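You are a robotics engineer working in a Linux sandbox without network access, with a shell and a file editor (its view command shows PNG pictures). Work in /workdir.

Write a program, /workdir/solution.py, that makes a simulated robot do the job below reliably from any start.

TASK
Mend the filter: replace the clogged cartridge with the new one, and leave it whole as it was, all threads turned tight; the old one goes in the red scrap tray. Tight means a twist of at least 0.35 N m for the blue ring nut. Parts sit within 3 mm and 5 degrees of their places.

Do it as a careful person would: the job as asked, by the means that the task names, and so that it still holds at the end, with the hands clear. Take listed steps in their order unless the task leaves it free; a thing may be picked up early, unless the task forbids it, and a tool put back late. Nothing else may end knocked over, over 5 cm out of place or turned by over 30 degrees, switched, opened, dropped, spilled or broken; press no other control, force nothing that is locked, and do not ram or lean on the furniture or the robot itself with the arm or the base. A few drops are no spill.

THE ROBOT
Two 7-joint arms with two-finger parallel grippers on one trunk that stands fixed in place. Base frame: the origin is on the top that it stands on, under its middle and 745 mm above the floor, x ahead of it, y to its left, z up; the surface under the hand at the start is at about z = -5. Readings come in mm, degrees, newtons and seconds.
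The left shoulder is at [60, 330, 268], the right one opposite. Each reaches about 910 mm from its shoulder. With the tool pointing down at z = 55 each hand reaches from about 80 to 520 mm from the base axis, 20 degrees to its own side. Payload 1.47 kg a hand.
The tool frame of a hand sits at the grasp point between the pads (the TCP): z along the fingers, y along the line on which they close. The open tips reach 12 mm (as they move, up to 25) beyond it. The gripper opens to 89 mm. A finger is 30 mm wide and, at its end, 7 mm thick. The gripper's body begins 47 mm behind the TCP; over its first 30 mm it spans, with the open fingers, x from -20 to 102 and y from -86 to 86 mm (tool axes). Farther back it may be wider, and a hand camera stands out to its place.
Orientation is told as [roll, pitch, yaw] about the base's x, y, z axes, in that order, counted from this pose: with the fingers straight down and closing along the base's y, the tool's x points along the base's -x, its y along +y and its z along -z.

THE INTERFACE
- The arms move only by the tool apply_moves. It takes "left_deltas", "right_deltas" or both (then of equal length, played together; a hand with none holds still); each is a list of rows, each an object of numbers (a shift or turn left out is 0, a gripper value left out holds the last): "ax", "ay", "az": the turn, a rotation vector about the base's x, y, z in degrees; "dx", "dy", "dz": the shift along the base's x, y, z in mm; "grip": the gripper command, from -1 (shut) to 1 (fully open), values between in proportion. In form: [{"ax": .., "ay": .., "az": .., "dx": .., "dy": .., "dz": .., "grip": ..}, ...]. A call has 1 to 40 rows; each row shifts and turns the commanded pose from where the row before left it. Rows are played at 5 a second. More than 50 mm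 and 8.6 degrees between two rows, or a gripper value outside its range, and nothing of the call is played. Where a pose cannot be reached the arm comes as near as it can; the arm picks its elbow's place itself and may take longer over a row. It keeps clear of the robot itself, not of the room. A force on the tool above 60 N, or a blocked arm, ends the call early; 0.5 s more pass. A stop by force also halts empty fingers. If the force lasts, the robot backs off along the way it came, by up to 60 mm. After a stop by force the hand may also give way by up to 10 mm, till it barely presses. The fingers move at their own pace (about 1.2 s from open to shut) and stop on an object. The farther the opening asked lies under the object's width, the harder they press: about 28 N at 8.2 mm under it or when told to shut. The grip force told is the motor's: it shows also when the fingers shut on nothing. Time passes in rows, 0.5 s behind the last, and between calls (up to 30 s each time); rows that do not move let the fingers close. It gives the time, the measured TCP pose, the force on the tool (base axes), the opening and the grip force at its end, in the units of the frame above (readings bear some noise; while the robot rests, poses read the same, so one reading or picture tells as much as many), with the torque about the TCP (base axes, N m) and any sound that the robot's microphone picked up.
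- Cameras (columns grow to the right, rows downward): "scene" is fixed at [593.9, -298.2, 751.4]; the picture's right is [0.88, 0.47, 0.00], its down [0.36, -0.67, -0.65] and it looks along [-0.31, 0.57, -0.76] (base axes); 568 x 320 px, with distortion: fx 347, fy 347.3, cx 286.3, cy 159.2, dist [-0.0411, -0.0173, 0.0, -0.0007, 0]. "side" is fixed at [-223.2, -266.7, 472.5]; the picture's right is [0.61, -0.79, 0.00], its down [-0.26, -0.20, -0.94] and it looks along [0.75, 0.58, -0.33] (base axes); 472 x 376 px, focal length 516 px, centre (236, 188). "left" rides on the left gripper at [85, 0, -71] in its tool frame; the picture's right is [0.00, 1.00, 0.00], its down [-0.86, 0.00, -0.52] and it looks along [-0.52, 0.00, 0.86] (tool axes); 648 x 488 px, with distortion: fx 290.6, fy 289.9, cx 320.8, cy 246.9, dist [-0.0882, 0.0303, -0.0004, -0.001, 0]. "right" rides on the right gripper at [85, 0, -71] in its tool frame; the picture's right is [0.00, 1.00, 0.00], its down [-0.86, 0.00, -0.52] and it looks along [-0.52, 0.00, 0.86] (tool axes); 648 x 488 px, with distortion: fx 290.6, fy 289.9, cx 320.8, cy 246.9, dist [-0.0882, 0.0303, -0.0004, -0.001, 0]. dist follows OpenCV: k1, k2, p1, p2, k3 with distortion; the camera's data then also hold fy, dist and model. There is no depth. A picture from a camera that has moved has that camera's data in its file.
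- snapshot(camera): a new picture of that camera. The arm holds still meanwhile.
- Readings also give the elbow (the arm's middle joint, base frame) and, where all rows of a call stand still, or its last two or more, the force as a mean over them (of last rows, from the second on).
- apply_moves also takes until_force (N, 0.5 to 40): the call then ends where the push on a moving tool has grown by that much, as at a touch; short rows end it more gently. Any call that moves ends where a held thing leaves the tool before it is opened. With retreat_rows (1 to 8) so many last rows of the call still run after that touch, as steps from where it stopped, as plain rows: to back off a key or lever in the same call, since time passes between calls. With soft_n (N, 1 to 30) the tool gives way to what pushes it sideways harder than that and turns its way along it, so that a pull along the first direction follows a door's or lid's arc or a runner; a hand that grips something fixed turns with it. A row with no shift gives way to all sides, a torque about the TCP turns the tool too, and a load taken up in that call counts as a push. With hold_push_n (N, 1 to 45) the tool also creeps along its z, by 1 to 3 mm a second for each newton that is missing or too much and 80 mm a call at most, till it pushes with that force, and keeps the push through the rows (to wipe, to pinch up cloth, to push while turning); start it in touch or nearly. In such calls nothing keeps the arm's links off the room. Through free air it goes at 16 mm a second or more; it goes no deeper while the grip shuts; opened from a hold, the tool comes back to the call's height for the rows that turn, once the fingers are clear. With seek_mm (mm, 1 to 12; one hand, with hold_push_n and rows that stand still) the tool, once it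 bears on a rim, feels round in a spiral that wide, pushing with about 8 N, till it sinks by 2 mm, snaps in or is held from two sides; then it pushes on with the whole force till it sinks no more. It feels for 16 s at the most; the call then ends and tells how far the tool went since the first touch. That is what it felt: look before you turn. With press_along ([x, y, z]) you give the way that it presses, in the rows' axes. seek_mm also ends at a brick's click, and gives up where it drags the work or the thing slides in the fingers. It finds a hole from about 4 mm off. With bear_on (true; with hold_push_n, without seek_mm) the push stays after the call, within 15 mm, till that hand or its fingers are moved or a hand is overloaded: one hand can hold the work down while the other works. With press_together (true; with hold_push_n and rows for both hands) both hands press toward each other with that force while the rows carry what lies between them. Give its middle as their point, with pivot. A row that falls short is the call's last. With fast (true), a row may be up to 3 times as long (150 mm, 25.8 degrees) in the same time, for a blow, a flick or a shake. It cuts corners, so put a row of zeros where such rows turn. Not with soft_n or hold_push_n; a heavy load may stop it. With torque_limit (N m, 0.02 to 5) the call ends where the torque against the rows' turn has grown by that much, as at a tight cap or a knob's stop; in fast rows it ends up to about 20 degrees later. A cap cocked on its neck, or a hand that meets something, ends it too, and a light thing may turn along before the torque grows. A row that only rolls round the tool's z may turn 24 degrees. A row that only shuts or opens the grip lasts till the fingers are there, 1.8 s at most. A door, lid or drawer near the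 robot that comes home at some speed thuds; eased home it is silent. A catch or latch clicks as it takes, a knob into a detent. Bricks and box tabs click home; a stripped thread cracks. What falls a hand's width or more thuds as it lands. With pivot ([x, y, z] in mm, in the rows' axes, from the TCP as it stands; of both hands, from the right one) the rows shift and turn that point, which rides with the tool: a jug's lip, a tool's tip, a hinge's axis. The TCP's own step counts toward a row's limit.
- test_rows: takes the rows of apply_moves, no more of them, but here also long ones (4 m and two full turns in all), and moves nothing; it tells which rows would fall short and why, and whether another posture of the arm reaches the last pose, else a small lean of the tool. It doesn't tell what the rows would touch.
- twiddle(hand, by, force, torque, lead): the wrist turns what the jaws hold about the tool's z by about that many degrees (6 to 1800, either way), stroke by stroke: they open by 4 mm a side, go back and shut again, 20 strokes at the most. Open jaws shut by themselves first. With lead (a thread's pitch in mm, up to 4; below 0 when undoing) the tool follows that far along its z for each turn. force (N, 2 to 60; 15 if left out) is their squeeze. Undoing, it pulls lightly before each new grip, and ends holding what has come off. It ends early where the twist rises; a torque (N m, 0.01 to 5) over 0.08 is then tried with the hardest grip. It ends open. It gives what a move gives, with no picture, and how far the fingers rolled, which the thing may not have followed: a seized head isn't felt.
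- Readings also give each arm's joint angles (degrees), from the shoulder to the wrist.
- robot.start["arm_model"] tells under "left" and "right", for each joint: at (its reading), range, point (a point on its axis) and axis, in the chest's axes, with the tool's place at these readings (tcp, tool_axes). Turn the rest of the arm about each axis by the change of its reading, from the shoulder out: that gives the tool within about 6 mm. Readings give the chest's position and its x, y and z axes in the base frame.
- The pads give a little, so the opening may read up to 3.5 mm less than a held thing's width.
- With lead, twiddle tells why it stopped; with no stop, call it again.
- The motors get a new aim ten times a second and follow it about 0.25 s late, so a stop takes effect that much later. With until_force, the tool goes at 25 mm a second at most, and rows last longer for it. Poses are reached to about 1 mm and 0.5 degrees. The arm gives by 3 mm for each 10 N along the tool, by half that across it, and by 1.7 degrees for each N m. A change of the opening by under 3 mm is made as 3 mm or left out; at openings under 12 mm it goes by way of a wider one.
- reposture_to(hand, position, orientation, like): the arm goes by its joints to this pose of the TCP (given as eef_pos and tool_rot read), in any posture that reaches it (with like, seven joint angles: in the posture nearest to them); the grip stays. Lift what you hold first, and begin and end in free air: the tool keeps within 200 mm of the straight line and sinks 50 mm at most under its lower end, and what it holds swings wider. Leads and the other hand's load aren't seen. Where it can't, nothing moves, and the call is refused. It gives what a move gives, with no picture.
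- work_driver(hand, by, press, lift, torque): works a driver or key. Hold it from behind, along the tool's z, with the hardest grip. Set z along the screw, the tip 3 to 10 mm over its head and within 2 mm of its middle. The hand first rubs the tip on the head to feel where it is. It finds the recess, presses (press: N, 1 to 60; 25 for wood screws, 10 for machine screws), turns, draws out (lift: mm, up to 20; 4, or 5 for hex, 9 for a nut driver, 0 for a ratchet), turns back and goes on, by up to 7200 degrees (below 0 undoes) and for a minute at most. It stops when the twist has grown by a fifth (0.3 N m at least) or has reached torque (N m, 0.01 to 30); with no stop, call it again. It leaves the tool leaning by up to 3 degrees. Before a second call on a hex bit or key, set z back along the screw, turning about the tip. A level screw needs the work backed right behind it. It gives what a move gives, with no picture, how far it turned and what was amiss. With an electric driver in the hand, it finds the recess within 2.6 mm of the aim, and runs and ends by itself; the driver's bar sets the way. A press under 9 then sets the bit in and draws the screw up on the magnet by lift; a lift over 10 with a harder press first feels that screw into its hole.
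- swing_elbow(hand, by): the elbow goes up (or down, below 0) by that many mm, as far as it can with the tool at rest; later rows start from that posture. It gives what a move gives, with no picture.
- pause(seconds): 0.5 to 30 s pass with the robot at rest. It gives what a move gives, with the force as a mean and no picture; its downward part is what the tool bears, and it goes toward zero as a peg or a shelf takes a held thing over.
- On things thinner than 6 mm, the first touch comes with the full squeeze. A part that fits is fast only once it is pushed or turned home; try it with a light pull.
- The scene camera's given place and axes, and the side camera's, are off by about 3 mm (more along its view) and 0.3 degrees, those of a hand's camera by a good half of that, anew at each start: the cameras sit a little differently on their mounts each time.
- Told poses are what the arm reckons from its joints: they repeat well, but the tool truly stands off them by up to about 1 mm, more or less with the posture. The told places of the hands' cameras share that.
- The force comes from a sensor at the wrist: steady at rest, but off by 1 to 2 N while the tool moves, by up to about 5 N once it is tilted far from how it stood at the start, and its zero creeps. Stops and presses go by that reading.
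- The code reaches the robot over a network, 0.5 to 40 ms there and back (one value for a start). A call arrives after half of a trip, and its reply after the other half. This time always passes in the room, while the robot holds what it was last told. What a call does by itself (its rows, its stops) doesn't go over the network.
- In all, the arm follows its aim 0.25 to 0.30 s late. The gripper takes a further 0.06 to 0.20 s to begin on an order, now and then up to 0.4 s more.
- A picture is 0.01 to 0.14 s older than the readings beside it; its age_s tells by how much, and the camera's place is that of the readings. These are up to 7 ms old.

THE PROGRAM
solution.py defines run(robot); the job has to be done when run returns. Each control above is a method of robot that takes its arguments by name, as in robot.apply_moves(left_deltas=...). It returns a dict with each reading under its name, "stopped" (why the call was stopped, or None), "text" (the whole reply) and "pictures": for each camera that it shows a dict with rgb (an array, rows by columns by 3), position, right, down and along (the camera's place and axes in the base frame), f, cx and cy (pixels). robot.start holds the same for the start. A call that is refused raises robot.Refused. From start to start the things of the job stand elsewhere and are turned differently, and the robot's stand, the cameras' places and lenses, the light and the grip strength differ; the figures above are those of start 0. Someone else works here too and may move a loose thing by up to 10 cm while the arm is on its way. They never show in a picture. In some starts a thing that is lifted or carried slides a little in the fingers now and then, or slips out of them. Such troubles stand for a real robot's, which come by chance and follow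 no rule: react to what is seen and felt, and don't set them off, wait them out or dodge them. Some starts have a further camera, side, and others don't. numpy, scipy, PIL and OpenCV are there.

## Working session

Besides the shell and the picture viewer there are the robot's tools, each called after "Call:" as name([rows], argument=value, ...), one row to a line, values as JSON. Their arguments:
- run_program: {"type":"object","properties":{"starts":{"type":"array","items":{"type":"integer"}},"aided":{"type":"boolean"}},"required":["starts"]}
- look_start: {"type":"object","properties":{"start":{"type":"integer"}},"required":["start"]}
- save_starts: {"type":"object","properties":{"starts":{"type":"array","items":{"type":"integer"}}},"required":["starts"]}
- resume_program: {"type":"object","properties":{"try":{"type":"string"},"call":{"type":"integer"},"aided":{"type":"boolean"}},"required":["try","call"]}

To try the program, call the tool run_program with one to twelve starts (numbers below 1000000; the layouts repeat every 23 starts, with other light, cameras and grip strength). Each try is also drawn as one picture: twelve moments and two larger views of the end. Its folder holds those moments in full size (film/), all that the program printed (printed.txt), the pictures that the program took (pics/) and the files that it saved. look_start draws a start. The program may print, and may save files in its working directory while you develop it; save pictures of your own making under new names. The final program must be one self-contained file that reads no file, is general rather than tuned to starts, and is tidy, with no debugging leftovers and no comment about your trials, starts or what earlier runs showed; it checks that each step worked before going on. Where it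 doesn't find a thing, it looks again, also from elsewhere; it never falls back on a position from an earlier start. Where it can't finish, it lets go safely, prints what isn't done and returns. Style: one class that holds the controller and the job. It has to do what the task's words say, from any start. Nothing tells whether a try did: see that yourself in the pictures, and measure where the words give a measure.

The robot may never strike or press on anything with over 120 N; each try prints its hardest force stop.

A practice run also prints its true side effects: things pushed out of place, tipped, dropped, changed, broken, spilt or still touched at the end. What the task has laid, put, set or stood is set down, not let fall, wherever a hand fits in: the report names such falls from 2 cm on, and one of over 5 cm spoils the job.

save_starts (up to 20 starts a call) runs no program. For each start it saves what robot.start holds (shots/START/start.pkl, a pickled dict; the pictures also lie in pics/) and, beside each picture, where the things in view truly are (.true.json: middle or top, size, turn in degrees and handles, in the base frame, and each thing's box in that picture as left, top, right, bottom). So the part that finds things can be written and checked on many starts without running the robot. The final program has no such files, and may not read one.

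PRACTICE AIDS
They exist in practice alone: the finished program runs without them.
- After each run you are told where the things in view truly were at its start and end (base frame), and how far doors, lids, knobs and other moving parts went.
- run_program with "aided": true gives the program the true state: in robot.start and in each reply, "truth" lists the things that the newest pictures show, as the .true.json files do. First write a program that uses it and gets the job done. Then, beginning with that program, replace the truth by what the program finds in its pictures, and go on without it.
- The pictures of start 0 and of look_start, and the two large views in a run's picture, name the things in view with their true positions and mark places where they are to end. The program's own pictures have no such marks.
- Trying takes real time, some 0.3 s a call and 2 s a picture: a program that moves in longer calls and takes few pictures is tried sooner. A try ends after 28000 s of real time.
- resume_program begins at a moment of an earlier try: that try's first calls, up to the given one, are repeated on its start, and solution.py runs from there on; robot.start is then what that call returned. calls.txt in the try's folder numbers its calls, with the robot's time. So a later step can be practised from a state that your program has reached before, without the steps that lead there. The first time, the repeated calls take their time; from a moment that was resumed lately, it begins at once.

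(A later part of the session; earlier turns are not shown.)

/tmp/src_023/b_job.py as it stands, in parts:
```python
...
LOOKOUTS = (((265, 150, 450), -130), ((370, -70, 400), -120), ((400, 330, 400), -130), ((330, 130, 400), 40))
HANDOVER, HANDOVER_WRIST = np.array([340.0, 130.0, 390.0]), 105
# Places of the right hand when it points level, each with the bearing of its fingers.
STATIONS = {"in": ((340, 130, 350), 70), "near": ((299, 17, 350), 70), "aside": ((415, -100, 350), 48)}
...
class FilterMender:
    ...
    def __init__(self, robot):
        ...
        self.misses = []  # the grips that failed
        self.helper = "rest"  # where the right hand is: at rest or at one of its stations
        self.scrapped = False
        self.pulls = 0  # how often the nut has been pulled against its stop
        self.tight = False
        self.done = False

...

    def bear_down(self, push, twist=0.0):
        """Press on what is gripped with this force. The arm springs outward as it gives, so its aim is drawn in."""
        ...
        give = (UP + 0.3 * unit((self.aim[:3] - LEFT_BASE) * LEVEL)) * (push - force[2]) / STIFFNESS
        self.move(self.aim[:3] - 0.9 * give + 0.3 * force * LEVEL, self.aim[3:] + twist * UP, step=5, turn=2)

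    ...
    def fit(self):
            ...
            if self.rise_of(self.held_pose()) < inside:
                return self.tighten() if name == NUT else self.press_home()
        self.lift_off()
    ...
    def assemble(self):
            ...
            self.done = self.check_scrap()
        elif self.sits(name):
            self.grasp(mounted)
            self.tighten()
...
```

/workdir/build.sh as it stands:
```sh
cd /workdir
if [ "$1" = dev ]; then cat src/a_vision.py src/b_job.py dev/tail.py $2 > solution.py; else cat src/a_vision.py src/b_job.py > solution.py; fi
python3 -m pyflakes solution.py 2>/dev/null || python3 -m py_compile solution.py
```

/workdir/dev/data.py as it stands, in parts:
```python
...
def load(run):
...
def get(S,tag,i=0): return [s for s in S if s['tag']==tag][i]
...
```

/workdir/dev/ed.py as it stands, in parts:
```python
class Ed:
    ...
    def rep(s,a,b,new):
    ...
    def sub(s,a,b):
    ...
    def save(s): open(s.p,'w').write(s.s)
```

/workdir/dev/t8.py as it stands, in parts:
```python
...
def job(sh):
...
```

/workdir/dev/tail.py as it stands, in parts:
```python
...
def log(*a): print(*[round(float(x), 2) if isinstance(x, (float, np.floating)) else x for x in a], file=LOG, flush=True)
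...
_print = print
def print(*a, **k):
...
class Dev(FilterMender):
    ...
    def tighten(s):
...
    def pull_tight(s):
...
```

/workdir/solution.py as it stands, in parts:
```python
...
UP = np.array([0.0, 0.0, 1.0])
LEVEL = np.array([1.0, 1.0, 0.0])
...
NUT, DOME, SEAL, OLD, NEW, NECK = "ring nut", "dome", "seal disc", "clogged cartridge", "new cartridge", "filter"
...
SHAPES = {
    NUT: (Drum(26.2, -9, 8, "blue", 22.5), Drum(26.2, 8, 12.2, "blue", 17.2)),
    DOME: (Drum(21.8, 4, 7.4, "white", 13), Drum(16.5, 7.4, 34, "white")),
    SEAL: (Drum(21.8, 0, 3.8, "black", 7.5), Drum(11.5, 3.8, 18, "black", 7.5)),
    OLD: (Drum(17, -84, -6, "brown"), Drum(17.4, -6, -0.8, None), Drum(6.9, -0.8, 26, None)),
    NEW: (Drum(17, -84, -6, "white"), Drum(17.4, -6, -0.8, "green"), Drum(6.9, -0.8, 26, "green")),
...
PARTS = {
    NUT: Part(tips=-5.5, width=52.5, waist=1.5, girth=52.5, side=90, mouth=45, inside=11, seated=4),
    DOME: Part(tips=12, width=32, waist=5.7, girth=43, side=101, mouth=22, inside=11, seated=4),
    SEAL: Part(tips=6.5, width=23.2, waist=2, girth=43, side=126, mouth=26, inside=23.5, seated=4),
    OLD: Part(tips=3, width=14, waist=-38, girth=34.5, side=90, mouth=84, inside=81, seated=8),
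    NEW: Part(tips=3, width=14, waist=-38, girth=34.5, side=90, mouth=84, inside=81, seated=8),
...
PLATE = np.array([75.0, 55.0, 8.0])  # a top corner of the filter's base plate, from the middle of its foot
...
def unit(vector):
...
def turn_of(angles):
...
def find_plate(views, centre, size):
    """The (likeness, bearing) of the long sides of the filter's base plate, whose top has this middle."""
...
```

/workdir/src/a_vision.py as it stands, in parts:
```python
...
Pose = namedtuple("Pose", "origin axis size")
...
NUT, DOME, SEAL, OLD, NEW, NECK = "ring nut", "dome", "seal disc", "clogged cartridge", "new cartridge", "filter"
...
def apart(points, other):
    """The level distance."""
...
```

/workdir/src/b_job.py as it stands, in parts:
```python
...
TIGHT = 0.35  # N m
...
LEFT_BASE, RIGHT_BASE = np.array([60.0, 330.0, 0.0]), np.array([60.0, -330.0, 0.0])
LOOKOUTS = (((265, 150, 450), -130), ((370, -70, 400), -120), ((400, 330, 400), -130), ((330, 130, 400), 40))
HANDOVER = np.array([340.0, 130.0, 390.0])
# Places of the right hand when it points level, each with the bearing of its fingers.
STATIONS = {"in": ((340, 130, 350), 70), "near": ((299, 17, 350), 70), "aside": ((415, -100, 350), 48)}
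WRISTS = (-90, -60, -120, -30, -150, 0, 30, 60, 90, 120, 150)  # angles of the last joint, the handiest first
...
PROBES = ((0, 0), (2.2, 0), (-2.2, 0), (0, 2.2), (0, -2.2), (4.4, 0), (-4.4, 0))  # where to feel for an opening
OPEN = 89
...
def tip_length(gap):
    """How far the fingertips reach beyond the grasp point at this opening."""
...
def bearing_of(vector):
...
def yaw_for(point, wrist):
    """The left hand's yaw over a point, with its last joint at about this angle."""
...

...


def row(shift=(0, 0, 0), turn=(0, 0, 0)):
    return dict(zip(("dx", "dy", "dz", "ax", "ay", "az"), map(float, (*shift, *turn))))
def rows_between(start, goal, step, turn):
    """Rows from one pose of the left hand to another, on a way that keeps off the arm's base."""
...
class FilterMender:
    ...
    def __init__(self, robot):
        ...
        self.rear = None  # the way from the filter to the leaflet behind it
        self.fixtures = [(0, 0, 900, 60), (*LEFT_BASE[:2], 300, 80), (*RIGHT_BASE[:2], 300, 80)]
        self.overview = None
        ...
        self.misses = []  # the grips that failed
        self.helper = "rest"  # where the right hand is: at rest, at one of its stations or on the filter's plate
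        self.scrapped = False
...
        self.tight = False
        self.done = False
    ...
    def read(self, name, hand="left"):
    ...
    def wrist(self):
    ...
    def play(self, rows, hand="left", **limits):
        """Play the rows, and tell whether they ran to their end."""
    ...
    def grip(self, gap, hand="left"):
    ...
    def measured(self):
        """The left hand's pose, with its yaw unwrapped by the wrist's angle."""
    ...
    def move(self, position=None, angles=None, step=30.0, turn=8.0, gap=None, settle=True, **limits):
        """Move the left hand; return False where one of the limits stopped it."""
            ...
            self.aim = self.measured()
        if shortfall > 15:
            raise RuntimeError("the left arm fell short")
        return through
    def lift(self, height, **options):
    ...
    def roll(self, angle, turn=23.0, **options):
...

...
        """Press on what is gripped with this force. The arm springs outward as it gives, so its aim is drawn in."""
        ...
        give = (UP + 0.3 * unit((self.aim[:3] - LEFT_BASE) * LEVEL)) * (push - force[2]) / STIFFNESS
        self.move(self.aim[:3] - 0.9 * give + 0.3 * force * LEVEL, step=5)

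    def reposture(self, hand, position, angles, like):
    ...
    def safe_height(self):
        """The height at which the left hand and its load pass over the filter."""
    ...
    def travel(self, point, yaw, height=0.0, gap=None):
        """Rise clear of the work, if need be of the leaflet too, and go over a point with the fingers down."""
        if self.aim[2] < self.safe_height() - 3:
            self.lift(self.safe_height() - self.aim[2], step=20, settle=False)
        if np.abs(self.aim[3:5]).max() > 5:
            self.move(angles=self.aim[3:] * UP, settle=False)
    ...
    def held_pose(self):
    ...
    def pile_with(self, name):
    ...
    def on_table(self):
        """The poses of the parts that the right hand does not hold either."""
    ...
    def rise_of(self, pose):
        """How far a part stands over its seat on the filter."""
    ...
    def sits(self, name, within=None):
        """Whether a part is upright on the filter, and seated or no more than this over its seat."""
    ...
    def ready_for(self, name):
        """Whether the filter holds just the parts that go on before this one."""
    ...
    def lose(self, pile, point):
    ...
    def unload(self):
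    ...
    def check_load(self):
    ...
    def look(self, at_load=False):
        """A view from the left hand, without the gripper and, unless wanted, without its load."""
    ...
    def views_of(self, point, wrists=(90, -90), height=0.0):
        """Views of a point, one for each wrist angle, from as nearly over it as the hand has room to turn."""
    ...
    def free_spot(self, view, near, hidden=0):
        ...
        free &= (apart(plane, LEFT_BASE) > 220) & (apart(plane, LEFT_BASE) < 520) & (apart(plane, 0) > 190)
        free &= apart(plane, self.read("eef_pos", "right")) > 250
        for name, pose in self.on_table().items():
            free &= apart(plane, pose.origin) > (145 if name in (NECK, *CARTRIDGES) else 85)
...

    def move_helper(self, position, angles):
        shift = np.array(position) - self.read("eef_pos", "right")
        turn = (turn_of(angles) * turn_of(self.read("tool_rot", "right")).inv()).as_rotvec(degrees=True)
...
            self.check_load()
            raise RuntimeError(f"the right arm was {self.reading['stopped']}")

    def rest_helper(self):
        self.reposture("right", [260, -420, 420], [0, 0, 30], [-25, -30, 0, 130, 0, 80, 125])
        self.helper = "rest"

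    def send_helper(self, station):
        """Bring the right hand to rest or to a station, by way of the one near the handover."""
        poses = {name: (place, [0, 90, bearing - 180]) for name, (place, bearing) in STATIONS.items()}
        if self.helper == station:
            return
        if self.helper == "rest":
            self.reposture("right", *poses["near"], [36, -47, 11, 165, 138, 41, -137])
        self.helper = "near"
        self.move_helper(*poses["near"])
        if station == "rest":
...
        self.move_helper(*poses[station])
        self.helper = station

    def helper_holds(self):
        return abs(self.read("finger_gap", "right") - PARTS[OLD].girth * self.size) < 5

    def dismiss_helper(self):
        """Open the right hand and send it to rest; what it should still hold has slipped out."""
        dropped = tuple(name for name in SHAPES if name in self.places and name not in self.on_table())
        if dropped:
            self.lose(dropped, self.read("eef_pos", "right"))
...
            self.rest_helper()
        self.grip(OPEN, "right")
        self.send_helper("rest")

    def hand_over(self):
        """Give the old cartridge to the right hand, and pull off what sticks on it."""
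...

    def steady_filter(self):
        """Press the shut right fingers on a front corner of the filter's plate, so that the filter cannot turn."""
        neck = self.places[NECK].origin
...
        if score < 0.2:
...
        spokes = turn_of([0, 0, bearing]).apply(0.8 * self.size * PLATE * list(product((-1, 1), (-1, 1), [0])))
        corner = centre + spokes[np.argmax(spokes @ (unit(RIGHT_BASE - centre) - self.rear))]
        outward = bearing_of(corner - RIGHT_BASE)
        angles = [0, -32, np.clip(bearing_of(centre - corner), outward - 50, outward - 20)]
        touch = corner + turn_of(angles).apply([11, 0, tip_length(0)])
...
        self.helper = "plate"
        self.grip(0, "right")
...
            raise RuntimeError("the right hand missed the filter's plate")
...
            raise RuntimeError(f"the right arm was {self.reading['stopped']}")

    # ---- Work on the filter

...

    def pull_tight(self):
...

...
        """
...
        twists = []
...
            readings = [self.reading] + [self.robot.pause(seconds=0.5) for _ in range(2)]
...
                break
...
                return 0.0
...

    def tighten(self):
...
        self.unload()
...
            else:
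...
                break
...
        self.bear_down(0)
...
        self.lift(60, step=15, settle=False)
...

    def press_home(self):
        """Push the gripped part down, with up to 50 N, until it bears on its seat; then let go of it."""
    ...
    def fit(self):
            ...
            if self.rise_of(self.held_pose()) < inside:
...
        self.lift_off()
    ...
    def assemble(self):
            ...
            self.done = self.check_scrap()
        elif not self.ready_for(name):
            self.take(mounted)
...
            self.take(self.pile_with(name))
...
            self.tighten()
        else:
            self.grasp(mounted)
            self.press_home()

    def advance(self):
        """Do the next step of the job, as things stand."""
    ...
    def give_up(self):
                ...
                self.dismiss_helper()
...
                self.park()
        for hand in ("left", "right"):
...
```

View /workdir/v.png

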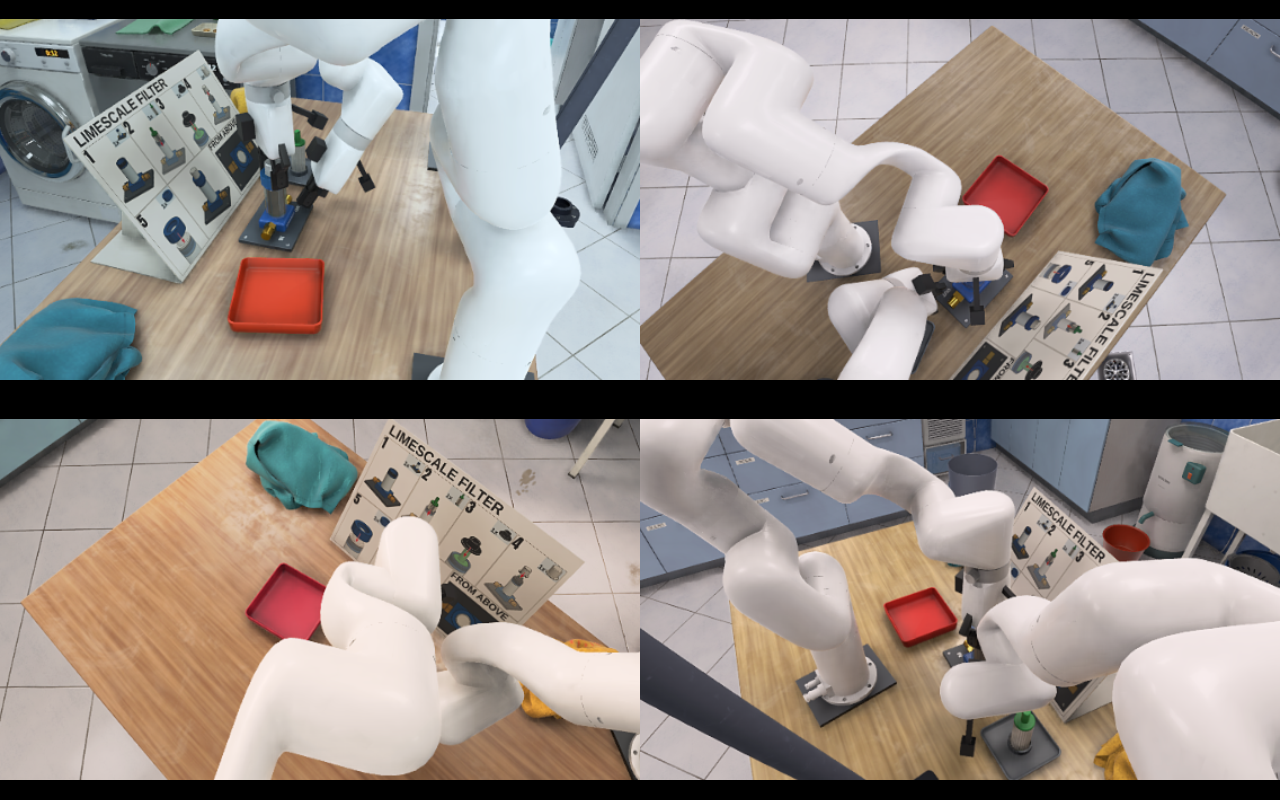

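```bash
cd /workdir
cat dev/ed.py; cat > /tmp/e.py <<'E'
exec(open('dev/ed.py').read())
e=Ed('src/b_job.py')
e.rep('''    def dismiss_helper(self):''','''    def hand_over(self):''','''    def dismiss_helper(self):
        """Open the right hand and send it to rest; what it should still hold has slipped out."""
        dropped = tuple(name for name in SHAPES if name in self.places and name not in self.on_table())
        if dropped:
            self.lose(dropped, self.read("eef_pos", "right"))
        if self.helper == "plate":
            self.travel(self.aim[:3], yaw_for(self.aim[:3], TEAM_WRIST))
            self.play([row(5 * UP)] * 6, "right")
            self.move_helper(back_from(self.read("eef_pos", "right")), self.read("tool_rot", "right"))
            self.rest_helper()
        self.grip(OPEN, "right")
        self.send_helper("rest")

''')
e.rep('''    def move_helper(self''','''    def helper_holds(self):''','''    def move_helper(self, position, angles):
        shift = np.array(position) - self.read("eef_pos", "right")
        turn = (turn_of(angles) * turn_of(self.read("tool_rot", "right")).inv()).as_rotvec(degrees=True)
        count = max(8, int(np.linalg.norm(shift) / 20))
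        if not self.play([row(shift / count, turn / count)] * count + [{}], "right"):
            self.check_load()
            raise RuntimeError(f"the right arm was {self.reading['stopped']}")

    def rest_helper(self):
        self.reposture("right", [260, -420, 420], [0, 0, 30], [-25, -30, 0, 130, 0, 80, 125])
        self.helper = "rest"

    def send_helper(self, station):
        """Bring the right hand to rest or to a station, by way of the one near the handover."""
        poses = {name: (place, [0, 90, bearing - 180]) for name, (place, bearing) in STATIONS.items()}
        if self.helper == station:
            return
        if self.helper == "rest":
            self.reposture("right", *poses["near"], [36, -47, 11, 165, 138, 41, -137])
        self.helper = "near"
        self.move_helper(*poses["near"])
        if station == "rest":
            return self.rest_helper()
        self.move_helper(*poses[station])
        self.helper = station

''')
e.rep('''    def steady_filter(self):''','''    # ---- Work on the filter''','''    def steady_filter(self):
        """Press the shut right fingers on a front corner of the filter's plate, so that the filter cannot turn."""
        neck = self.places[NECK].origin
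        centre = neck * LEVEL + (self.table + PLATE[2] * self.size) * UP
        score, bearing = find_plate(self.views_of(neck, (-90, TEAM_WRIST)), centre, self.size)
        if score < 0.2:
            raise RuntimeError("the filter's plate cannot be made out")
        spokes = turn_of([0, 0, bearing]).apply(0.8 * self.size * PLATE * list(product((-1, 1), (-1, 1), [0])))
        corner = centre + spokes[np.argmax(spokes @ (unit(RIGHT_BASE - centre) - self.rear))]
        outward = bearing_of(corner - RIGHT_BASE)
        angles = [0, -32, np.clip(bearing_of(centre - corner), outward - 50, outward - 20)]
        touch = corner + turn_of(angles).apply([11, 0, tip_length(0)])
        self.reposture("right", back_from(touch), angles, [outward, -20, 0, 80, 0, 75, -150])
        self.helper = "plate"
        self.grip(0, "right")
        self.move_helper(touch + 15 * UP, angles)
        if self.play([row(-2 * UP)] * 12, "right", until_force=4) or np.linalg.norm(self.read("eef_pos", "right") - touch) > 12:
            raise RuntimeError("the right hand missed the filter's plate")
        if not self.play([{}] * 12, "right", hold_push_n=30, press_along=turn_of([0, 10, outward]).apply(-UP).tolist(), bear_on=True):
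            raise RuntimeError(f"the right arm was {self.reading['stopped']}")

''')
e.rep('''    def pull_tight(self):''','''    def press_home(self):''','''    def pull_tight(self):
        """Turn the nut on in small steps: up to twice the twist asked, or a quarter turn if the pads slip before that.

        Return the highest twist that it bore, or nothing if it runs freely again.
        """
        if self.wrist() < 30:
            self.regrip_nut(135, 0)
        twists = []
        for _ in range(45):
            self.roll(-2)
            readings = [self.reading] + [self.robot.pause(seconds=0.5) for _ in range(2)]
            least, twist, _ = sorted(reading["left_torque"][2] for reading in readings)
            twists.append(twist)
            if least > 2 * TIGHT:
                break
            if len(twists) >= 6 and max(twists[-6:]) < 0.12:
                return 0.0
        return max(twists)

    def tighten(self):
        """Run the nut down its thread and pull it tight. If the right hand cannot hold the filter, the left presses on it."""
        if self.holds_left:
            self.holds_left -= 1
            self.steady_filter()
            self.holds_left += 1
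        self.grasp(self.pile_with(NECK))
        self.unload()
        limit, borne = 0.15, 0.0
        for _ in range(20):
            self.regrip_nut(135, 0)
            self.bear_down(6 if self.helper == "plate" else 22)
            if self.move(self.aim[:3] - UP, self.aim[3:] - 180 * UP, torque_limit=limit):
                limit = 0.15
            else:
                limit, borne = limit + 0.07, self.pull_tight()
            if borne > TIGHT:
                break
        self.tight = borne > 1.2 * TIGHT
        self.bear_down(0)
        self.grip(self.read("finger_gap") + 16)
        self.lift(60, step=15, settle=False)
        if not self.tight:
            raise RuntimeError(f"the ring nut bore no more than {borne:.2f} N m")

''')
e.sub('''return self.tighten() if name == NUT else self.press_home()''','''return self.release() if name == NUT else self.press_home()''')
e.rep('''        elif self.sits(name):
            self.grasp(mounted)''','''    def advance(self):''','''        elif not self.ready_for(name):
            self.take(mounted)
        elif self.tight or not self.sits(name, PARTS[name].inside * self.size):
            self.take(self.pile_with(name))
        elif name == NUT:
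            self.tighten()
        else:
            self.grasp(mounted)
            self.press_home()

''')
e.sub('''        self.pulls = 0  # how often the nut has been pulled against its stop
''','''        self.holds_left = 3  # how often the right hand may yet fail to hold the filter
''')
e.sub('''# where the right hand is: at rest or at one of its stations''','''# where the right hand is: at rest, at one of its stations or on the filter's plate''')
e.sub('''HANDOVER, HANDOVER_WRIST = np.array([340.0, 130.0, 390.0]), 105
''','''HANDOVER = np.array([340.0, 130.0, 390.0])
''')
e.sub('''PROBES = (''','''TEAM_WRIST = 105  # the one that turns the left hand's camera away from the right hand
PROBES = (''')
e.sub('''def row(shift''','''def back_from(point):
    """Where the right hand sets out for a point beside the filter."""
    return point + 150 * unit((RIGHT_BASE - point) * LEVEL) + 330 * UP


def row(shift''')
e.sub('''    def bear_down(self, push, twist=0.0):''','''    def bear_down(self, push):''')
e.sub(''', self.aim[3:] + twist * UP, step=5, turn=2)''',''', step=5)''')
e.sub('''            if self.load and self.helper != "in":
                self.park()''','''            if self.helper == "plate":
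                self.dismiss_helper()
            elif self.load and self.helper != "in":
                self.park()''')
e.save()
E
python3 /tmp/e.py; sed -i 's/HANDOVER_WRIST/TEAM_WRIST/g' src/b_job.py dev/x3.py
python3 - <<'E'
s=open('/workdir/dev/tail.py').read()
s=s.replace("log('  * tighten', s.rise_of(s.held_pose())); super().tighten()","log('  * tighten', s.rise_of(s.places[NUT])); super().tighten()")
open('/workdir/dev/tail.py','w').write(s)
E
./build.sh dev; grep -n 'self.retreat\|self.pulls' solution.py
python3 - <<'E'
import json,glob
for f in sorted(glob.glob('/workdir/runs/023_start39/pics/*left.json')):
    d=json.load(open(f)); p=d['position']; a=d['along']
    print(f[-13:-10],[int(p[0]+a[0]/.52*85),int(p[1]+a[1]/.52*85),int(p[2]-71)],end='; ')
E
cat runs/023_start39/printed.txt | uniq -c
```

```text
class Ed:
    def __init__(s,p): s.p=p; s.s=open(p).read()
    def rep(s,a,b,new):
        i=s.s.index(a); j=s.s.index(b,i); s.s=s.s[:i]+new+s.s[j:]
    def sub(s,a,b):
        assert a in s.s, a
        s.s=s.s.replace(a,b)
    def save(s): open(s.p,'w').write(s.s)
000 [438, 464, 401]; 008 [265, 148, 449]; 011 [309, 179, 279]; 014 [308, 180, 279]; 018 [308, 180, 192]; 021 [308, 180, 192]; 025 [309, 179, 192]; 032 [264, 149, 449]; 035 [305, 182, 197]; 038 [305, 181, 197]; 086 [171, 124, 207]; 087 [171, 124, 207]; 098 [303, 182, 198]; 101 [304, 181, 198]; 111 [305, 182, 211]; 116 [170, -110, 213]; 117 [170, -110, 213]; 133 [305, 182, 196]; 136 [305, 180, 196]; 146 [304, 182, 205]; 150 [340, 128, 390]; 162 [358, 520, 211]; 163 [358, 520, 211]; 177 [340, 126, 471]; 181 [341, 124, 471]; 193 [271, 420, 318]; 194 [271, 420, 318]; 204 [279, 384, 190]; 207 [279, 383, 190]; 208 [279, 383, 190]; 211 [304, 181, 197]; 214 [305, 180, 197]; 216 [256, 5, 190]; 219 [256, 4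, 191]; 230 [322, 209, 291]; 231 [322, 209, 291]; 245 [304, 181, 196]; 248 [304, 179, 197]; 251 [356, 519, 190]; 254 [358, 518, 190]; 265 [322, 209, 210]; 266 [322, 209, 210]; 283 [303, 182, 194]; 286 [303, 180, 195]; 288 [224, -36, 251]; 291 [223, -38, 251];      25 Setback: the left arm fell short
      1 Not done: the dome is not seated; the ring nut is not seated; the ring nut is not tight
```

```bash
cd /workdir && sed -n '284,335p' runs/023_start39/calls.txt | tr '\n' ';'; ls runs/023_start39/film; python3 -c "
import cv2,glob,numpy as np
fs=sorted(glob.glob('runs/023_start39/film/*'))[-4:]
ims=[cv2.imread(f) for f in fs]
cv2.imwrite('v.png',np.vstack([np.hstack(ims[:2]),np.hstack(ims[2:])]))"
```

```text
284 488.8 s apply_moves;285 489.6 s apply_moves;286 497.3 s apply_moves;287 499.0 s apply_moves;288 501.5 s apply_moves;289 505.1 s apply_moves;00_0s.png
01_27s.png
02_57s.png
03_73s.png
04_100s.png
05_136s.png
06_173s.png
07_223s.png
08_281s.png
09_332s.png
10_420s.png
11_505s.png
```

View /workdir/v.png

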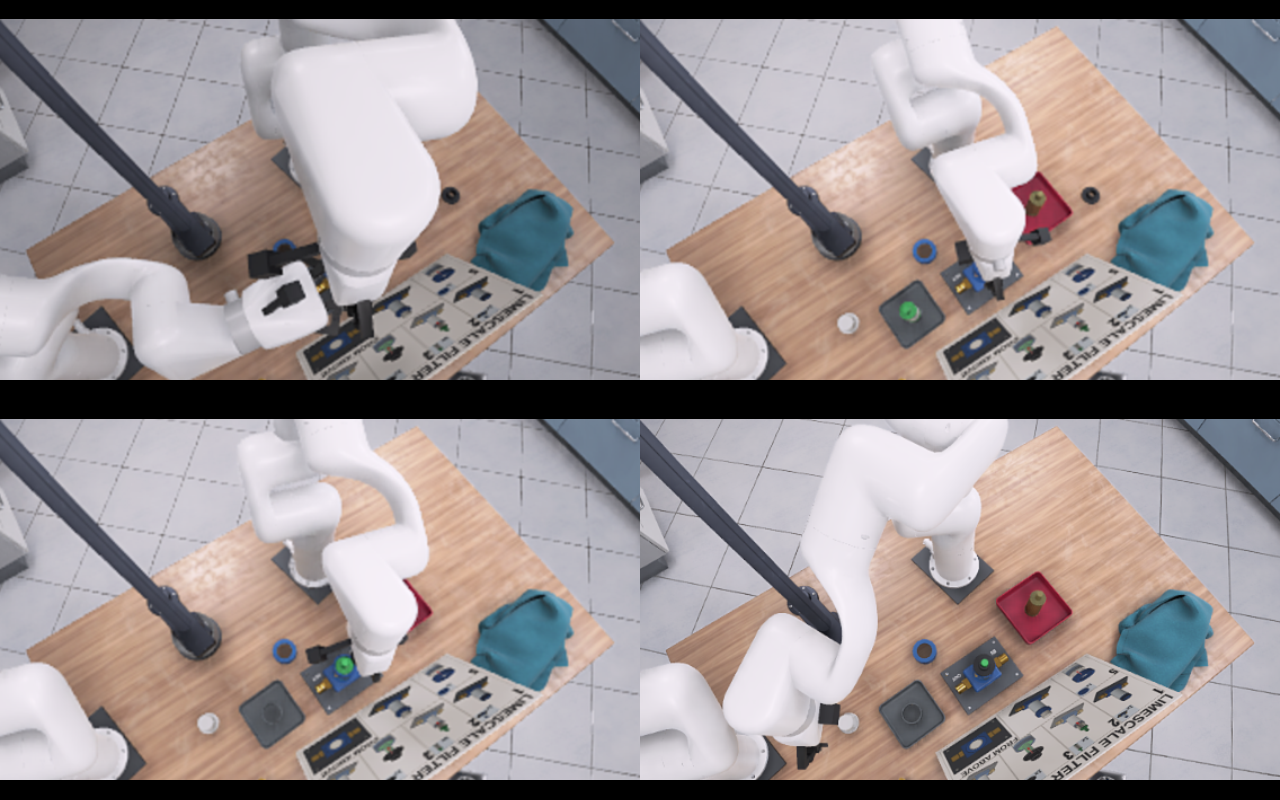

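```bash
cd /workdir && sed -n '245,290p' runs/023_start39/calls.txt | sed 's/apply_moves/m/; s/ s / /' | tr '\n' ';'; grep -n 'release\|park l' runs/024_start39/log.txt | grep '\*' | cut -c1-120
```

```text
245 447.7 m;246 448.9 m;247 448.9 snapshot;248 453.8 m;249 453.8 snapshot;250 456.0 m;251 457.1 m;252 457.1 snapshot;253 457.3 test_rows;254 459.1 m;255 461.8 m;256 464.4 m;257 465.7 m;258 467.2 m;259 468.6 m;260 470.9 m;261 471.7 m;262 472.4 m;263 473.2 m;264 473.9 m;265 474.7 m;266 475.4 m;267 476.1 m;268 476.9 m;269 477.6 m;270 478.4 m;271 479.1 m;272 479.9 m;273 480.6 m;274 481.4 m;275 482.1 m;276 482.8 m;277 483.6 m;278 484.3 m;279 485.1 m;280 485.8 m;281 486.6 m;282 487.3 m;283 488.1 m;284 488.8 m;285 489.6 m;286 497.3 m;287 499.0 m;288 501.5 m;289 505.1 m;82:  * release ('ring nut',) [171.   125.28   1.31] [0. 0. 1.] sag -0.22
115:  * release ('dome',) [ 166.97 -108.55  -11.49] [-0.  0.  1.] sag 0.63
158:  * release ('seal disc',) [346.9  526.41  -7.85] [-0. -0.  1.] sag 0.07
191:  * release ('clogged cartridge',) [279.62 387.61  83.88] [ 0. -0.  1.] sag 3.06
230:  * release ('new cartridge',) [304.15 183.32 116.5 ] [-0. -0.  1.] sag 35.66
292:  * release ('seal disc',) [303.61 182.95 115.08] [-0.01  0.    1.  ] sag 122.93
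326:  * release ('dome',) [305.26 183.53 117.33] [0. 0. 1.] sag 129.49
```

```bash
cd /workdir && cat > dev/x6.py <<'E'

def mend(s):
    s.prepare()
    for y in (120, 60, 0, -60, -120, -180):
        out = []
        for x in (110, 140, 170, 200, 230, 270, 320):
            p = np.array([x, y, 0.]); c = ''
            for z in (20, 220, 300):
                pose = np.array([x, y, z, 0, 0, yaw_for(p, -90)]); over = pose.copy(); over[2] = max(z, 200)
                rows = rows_between(s.aim, over, 60, 18) + rows_between(over, pose, 60, 18)
                c += 'X' if 'fall short' in s.robot.r.test_rows(left_deltas=rows)['text'] else '.'
            out.append(c)
        _print(y, *out)
    p = np.array([170, -110, 0.])
    for tilt in (0, 18):
        try:
            s.move(p + 190 * UP, [0, tilt, yaw_for(p, -90)]); s.lift(-100); s.lift(130, step=20); _print(s.read('joint angles')); s.lift(100, step=20)
        except RuntimeError as e: _print(e)
        _print(s.read('eef_pos'), s.read('tool_rot'), s.read('joint angles'), [l for l in s.reading['text'].split('\n') if l and not l.startswith(('left_', 'right_', 'chest', 'time'))])
Dev.mend = mend
E
./build.sh dev dev/x6.py
```

```text
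(no output)
```

Call:
run_program(starts=[39], aided=true)

```text
start 39: the program ran to its end; ended at 33 s after 138 calls; force stops 0; side effects: none; picture: runs/036_start39/film.png
truly, at the start (base frame, mm): new cartridge middle [256.0, 8.0, 55.0], turned -98.0 degrees; white filter dome middle [304.0, 182.0, 138.0], turned -101.0 degrees; blue ring nut middle [304.0, 182.0, 119.0], turned -101.0 degrees; clogged cartridge middle [304.0, 182.0, 87.0], turned -101.0 degrees; filter scrap top [280.0, 387.0, -3.0], turned -99.0 degrees; limescale filter leaflet middle [493.0, 171.0, 125.0], turned -103.0 degrees; yellow t-shirt middle [432.0, -188.0, 28.0], its own corners (two of the hem, then the upper outer ends) [[354.0, -169.0, -6.0], [432.0, -164.0, -6.0], [431.0, -287.0, -6.0], [386.0, -105.0, -4.0]], the middle of its top edge [513.0, -256.0, -6.0], 17% lying open; teal beach shorts middle [562.0, 562.0, 26.0], its own corners (two of the hem, then the upper outer ends) [[519.0, 581.0, -6.0], [504.0, 452.0, -6.0], [607.0, 433.0, -2.0], [659.0, 574.0, -5.0]], the middle of its top edge [568.0, 484.0, -6.0], 18% lying open; limescale filter middle [304.0, 182.0, 55.0], turned -101.0 degrees; spares tray middle [256.0, 8.0, 1.0], turned -98.0 degrees; red scrap tray middle [280.0, 387.0, 7.0], turned -99.0 degrees
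truly, at the end (base frame, mm): new cartridge middle [256.0, 8.0, 55.0], turned -98.0 degrees; white filter dome middle [304.0, 182.0, 138.0], turned -101.0 degrees; blue ring nut middle [304.0, 182.0, 119.0], turned -101.0 degrees; clogged cartridge middle [304.0, 182.0, 87.0], turned -101.0 degrees; filter scrap top [280.0, 387.0, -3.0], turned -99.0 degrees; spares tray middle [256.0, 8.0, 1.0], turned -98.0 degrees; yellow t-shirt middle [432.0, -188.0, 28.0], its own corners (two of the hem, then the upper outer ends) [[354.0, -169.0, -6.0], [432.0, -164.0, -6.0], [431.0, -287.0, -6.0], [386.0, -105.0, -4.0]], the middle of its top edge [513.0, -256.0, -6.0], 17% lying open; limescale filter middle [304.0, 182.0, 55.0], turned -101.0 degrees
120 ... ... ... ... ... ... ...
60 ... ... ... ... ... ... ...
0 X.. ... ... ... ... ... ...
-60 ... ... ... ... ... ... ...
-120 XX. ... ... ... ... ... ...
-180 XXX XXX XXX XX. X.. ... ...
[ 64.8  -2.5  11.  121.    0.5  61.5 -90.2]
[ 170.2 -109.7  320. ] [ 0.   0.  14.3] [ 63.9  -5.2  11.4 107.5   1.   77.7 -90.7] ["left joints allow a turn about the tool's z of: [80.0, -260.0]"]
[  64.4   -0.8    3.3  120.    19.9   65.  -107.4]
[ 170.3 -109.9  320.7] [ 0.1 18.1 14. ] [  63.1   -3.7    3.6  107.    18.3   80.4 -103. ] ["left joints allow a turn about the tool's z of: [70.0, -270.0]"]
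```

```bash
cd /workdir && cat > dev/x6.py <<'E'

def show(s): _print(s.read('eef_pos'), s.read('tool_rot'), s.read('joint angles'), s.read('finger_gap'), [l for l in s.reading['text'].split('\n') if l and not l.startswith(('left_', 'right_', 'chest', 'time', 'left joints'))])
def mend(s):
    s.aim = s.measured(); show(s); _print(s.read('eef_pos', 'right'), s.read('joint angles', 'right'))
    for goal, ang in ((s.aim[:3] * LEVEL + 213 * UP, None), (None, s.aim[3:] * UP), ([322, 209, 213], [0, 0, yaw_for(np.array([305, 182, 0]), -90)]), ([322, 209, 213], None)):
        try: s.move(goal, ang, step=20, settle=False)
        except RuntimeError as e: _print(e)
        show(s)
Dev.mend = mend
E
./build.sh dev dev/x6.py
```

```text
(no output)
```

Call:
resume_program(try="023_start39", call=259)

```text
start 39: the program ran to its end; ended at 477 s after 4 calls; force stops 0; side effects: filter dome is still touched; picture: runs/037_start39/film.png
truly, at the start (base frame, mm): new cartridge middle [256.0, 8.0, 55.0], turned -98.0 degrees; white filter dome middle [304.0, 182.0, 138.0], turned -101.0 degrees; blue ring nut middle [304.0, 182.0, 119.0], turned -101.0 degrees; clogged cartridge middle [304.0, 182.0, 87.0], turned -101.0 degrees; filter scrap top [280.0, 387.0, -3.0], turned -99.0 degrees; limescale filter leaflet middle [493.0, 171.0, 125.0], turned -103.0 degrees; yellow t-shirt middle [432.0, -188.0, 28.0], its own corners (two of the hem, then the upper outer ends) [[354.0, -169.0, -6.0], [432.0, -164.0, -6.0], [431.0, -287.0, -6.0], [386.0, -105.0, -4.0]], the middle of its top edge [513.0, -256.0, -6.0], 17% lying open; teal beach shorts middle [562.0, 562.0, 26.0], its own corners (two of the hem, then the upper outer ends) [[519.0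, 581.0, -6.0], [504.0, 452.0, -6.0], [607.0, 433.0, -2.0], [659.0, 574.0, -5.0]], the middle of its top edge [568.0, 484.0, -6.0], 18% lying open; limescale filter middle [304.0, 182.0, 55.0], turned -101.0 degrees; spares tray middle [256.0, 8.0, 1.0], turned -98.0 degrees; red scrap tray middle [280.0, 387.0, 7.0], turned -99.0 degrees
truly, at the end (base frame, mm): new cartridge middle [303.0, 183.0, 87.0], turned -70.0 degrees; black seal disc middle [303.0, 182.0, 127.0], turned -101.0 degrees; white filter dome middle [322.0, 210.0, 199.0], turned -161.0 degrees; blue ring nut middle [172.0, 125.0, 4.0], turned 19.0 degrees; clogged cartridge middle [279.0, 386.0, 55.0], turned -55.0 degrees; filter scrap top [280.0, 387.0, -3.0], turned -99.0 degrees; limescale filter middle [304.0, 183.0, 55.0], turned -100.0 degrees; limescale filter leaflet middle [493.0, 171.0, 125.0], turned -103.0 degrees; red scrap tray middle [280.0, 387.0, 7.0], turned -99.0 degrees; spares tray middle [256.0, 8.0, 1.0], turned -98.0 degrees
[ 170.4 -109.8   44.5] [ 0.1  0.5 44.1] [ 43.7  17.7  31.5 131.9 -15.7  33.8 -48.9] 34.0 []
[ 259.8 -420.   419.9] [-28.4 -45.4   2.  121.8   1.6 103.6 123.2]
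the left arm fell short
[ 169.9 -109.6  191.4] [ 0.2  0.5 44.1] [ 38.8  -1.1  36.8 124.2   1.4  56.6 -61.1] 34.0 ['left hand out of reach, approached as far as the arm can: row 9 (row 9: the arm would meet the other arm; short by 19.0 mm and 0.0 degrees)']
[ 169.9 -109.5  191.3] [ 0.2  0.  44.1] [ 38.9  -0.9  36.9 124.    0.7  56.9 -60.5] 34.0 []
[321.9 209.3 213.3] [-0.2 -0.2 58.6] [ 21.5 -36.4   3.  151.5   1.8  64.7 -98.2] 34.0 []
[321.9 209.6 212.9] [ 0.   0.2 58.6] [ 21.5 -36.2   2.7 151.4   2.   64.8 -98.5] 34.0 []
```

```bash
cd /workdir && cat > /tmp/e.py <<'E'
exec(open('dev/ed.py').read())
e=Ed('src/b_job.py')
e.sub('''        if self.aim[2] < self.safe_height() - 3:
            self.lift(self.safe_height() - self.aim[2], step=20, settle=False)
''','''        for drift in (0, 50, 50):  # where the arm cannot rise, it edges toward the open
            if self.aim[2] < self.safe_height() - 3:
                under = self.aim[:3] * LEVEL + drift * unit((HANDOVER - self.aim[:3]) * LEVEL)
                self.move(under + self.safe_height() * UP, step=20, settle=False)
''')
e.sub('''        if shortfall > 15:
            raise''','''        if shortfall > 15 and settle:
            raise''')
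e.sub('(*RIGHT_BASE[:2], 300, 80)','(*RIGHT_BASE[:2], 400, 130)')
e.sub('''        free &= apart(plane, self.read("eef_pos", "right")) > 250
''','''        free &= (apart(plane, RIGHT_BASE) > 320) & (apart(plane, self.read("eef_pos", "right")) > 250)
''')
e.save()
E
python3 /tmp/e.py
cat > /tmp/a.py <<'E'
import sys,json; sys.path.insert(0,'dev')
from t8 import *
for k in range(23):
    T={}
    for f in glob.glob(f'shots/{k}/pics/*.true.json'):
        d=json.load(open(f)); d=d if isinstance(d,list) else d.get('things',d)
        for t in d: T[t['name']]=t
    fs=[f for r in sorted(glob.glob(f'runs/0[12]*_start{k+23}'))[::-1] for f in sorted(glob.glob(r+'/pics/0[0-3]*left.json'))[1:] if json.load(open(f))['position'][2]>510]
    try: c=np.array((T.get('limescale filter') or T['blue ring nut'])['centre']); sp=np.array(T[NEW]['centre']); tr=np.array(T['red scrap tray']['centre']); tab=T['red scrap tray']['foot_top_z'][0]; f=fs[0]
    except Exception as e: print(k,'skip',e); continue
    p=json.load(open(f)); p['rgb']=cv2.imread(f[:-4]+'png')[...,::-1]
    rd={'left_eef_pos':[265,150,450],'left_tool_rot':[0,0,8.7],'left_finger_gap':88.7,'right_eef_pos':[260,-420,420]}
    j=job(dict(read=rd,pic=p,mount=np.zeros(6),size=1,table=tab,load=(),hold=None))
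    j.places={NECK:Pose(c*LEVEL+(tab+118)*UP,UP,1),NEW:Pose(sp,UP,1)}; j.tray=tr
    rear=turn_of([0,0,-6]).apply(unit(np.cross((tr-sp)*LEVEL,UP))); j.rear=rear*np.sign(rear@(c-LEFT_BASE/2)); v=j.look(); out=[]
    for n in (NUT,DOME,SEAL,'x'):
        if n==SEAL: rd['right_eef_pos']=[415,-100,350]
        s=j.free_spot(v,c); out.append(None if s is None else s[:2].astype(int).tolist())
        if s is not None: j.places[n]=Pose(s,UP,1)
    print(k,c[:2],out)
E
python3 /tmp/a.py
```

```text
0 [436. 144.] [[296, 106], [310, 216], [238, 170], [284, 298]]
1 [342. 208.] [[304, 348], [262, 422], [324, 484], [212, 492]]
2 skip 'red scrap tray'
3 [394.  85.] [[254, 123], [304, 199], [188, 69], [276, 281]]
4 [380.  67.] [[240, 105], [308, 193], [332, 275], [156, 119]]
5 [428.  11.] [[288, -27], [292, 63], [208, 41], [236, 127]]
6 [422. 214.] [[282, 176], [288, 270], [256, 94], [198, 158]]
7 [358. 202.] [[320, 342], [266, 408], [340, 450], [266, 494]]
8 [433. 198.] [[293, 160], [273, 244], [247, 88], [207, 166]]
9 [387.  97.] [[247, 135], [315, 223], [193, 69], [281, 301]]
10 [450. 151.] [[324, 223], [286, 125], [242, 199], [280, 297]]
11 [397.  62.] [[257, 100], [271, 184], [203, 34], [187, 150]]
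12 [362. 193.] [[324, 333], [338, 417], [254, 435], [392, 483]]
13 [341. 227.] [[211, 161], [181, 81], [317, 577], [145, 533]]
14 [434. 124.] [[308, 196], [378, 258], [294, 280], [224, 182]]
15 [281. 226.] [[247, 448], [293, 520], [187, 510], [367, 564]]
16 [304. 182.] [[170, 126], [356, 520], [184, 512], [272, 538]]
17 [380.  43.] [[240, 81], [308, 169], [222, 165], [292, 253]]
18 [428. 122.] [[302, 194], [354, 262], [224, 158], [402, 334]]
19 [383. 180.] [[243, 142], [217, 60], [159, 128], [325, 548]]
20 [377.  62.] [[237, 100], [287, 176], [153, 114], [281, 352]]
21 [431. 104.] [[393, 244], [305, 176], [309, 262], [225, 146]]
22 [286. 242.] [[240, 458], [292, 526], [178, 518], [524, 482]]
```

```bash
cd /workdir && ./build.sh dev
```

```text
(no output)
```

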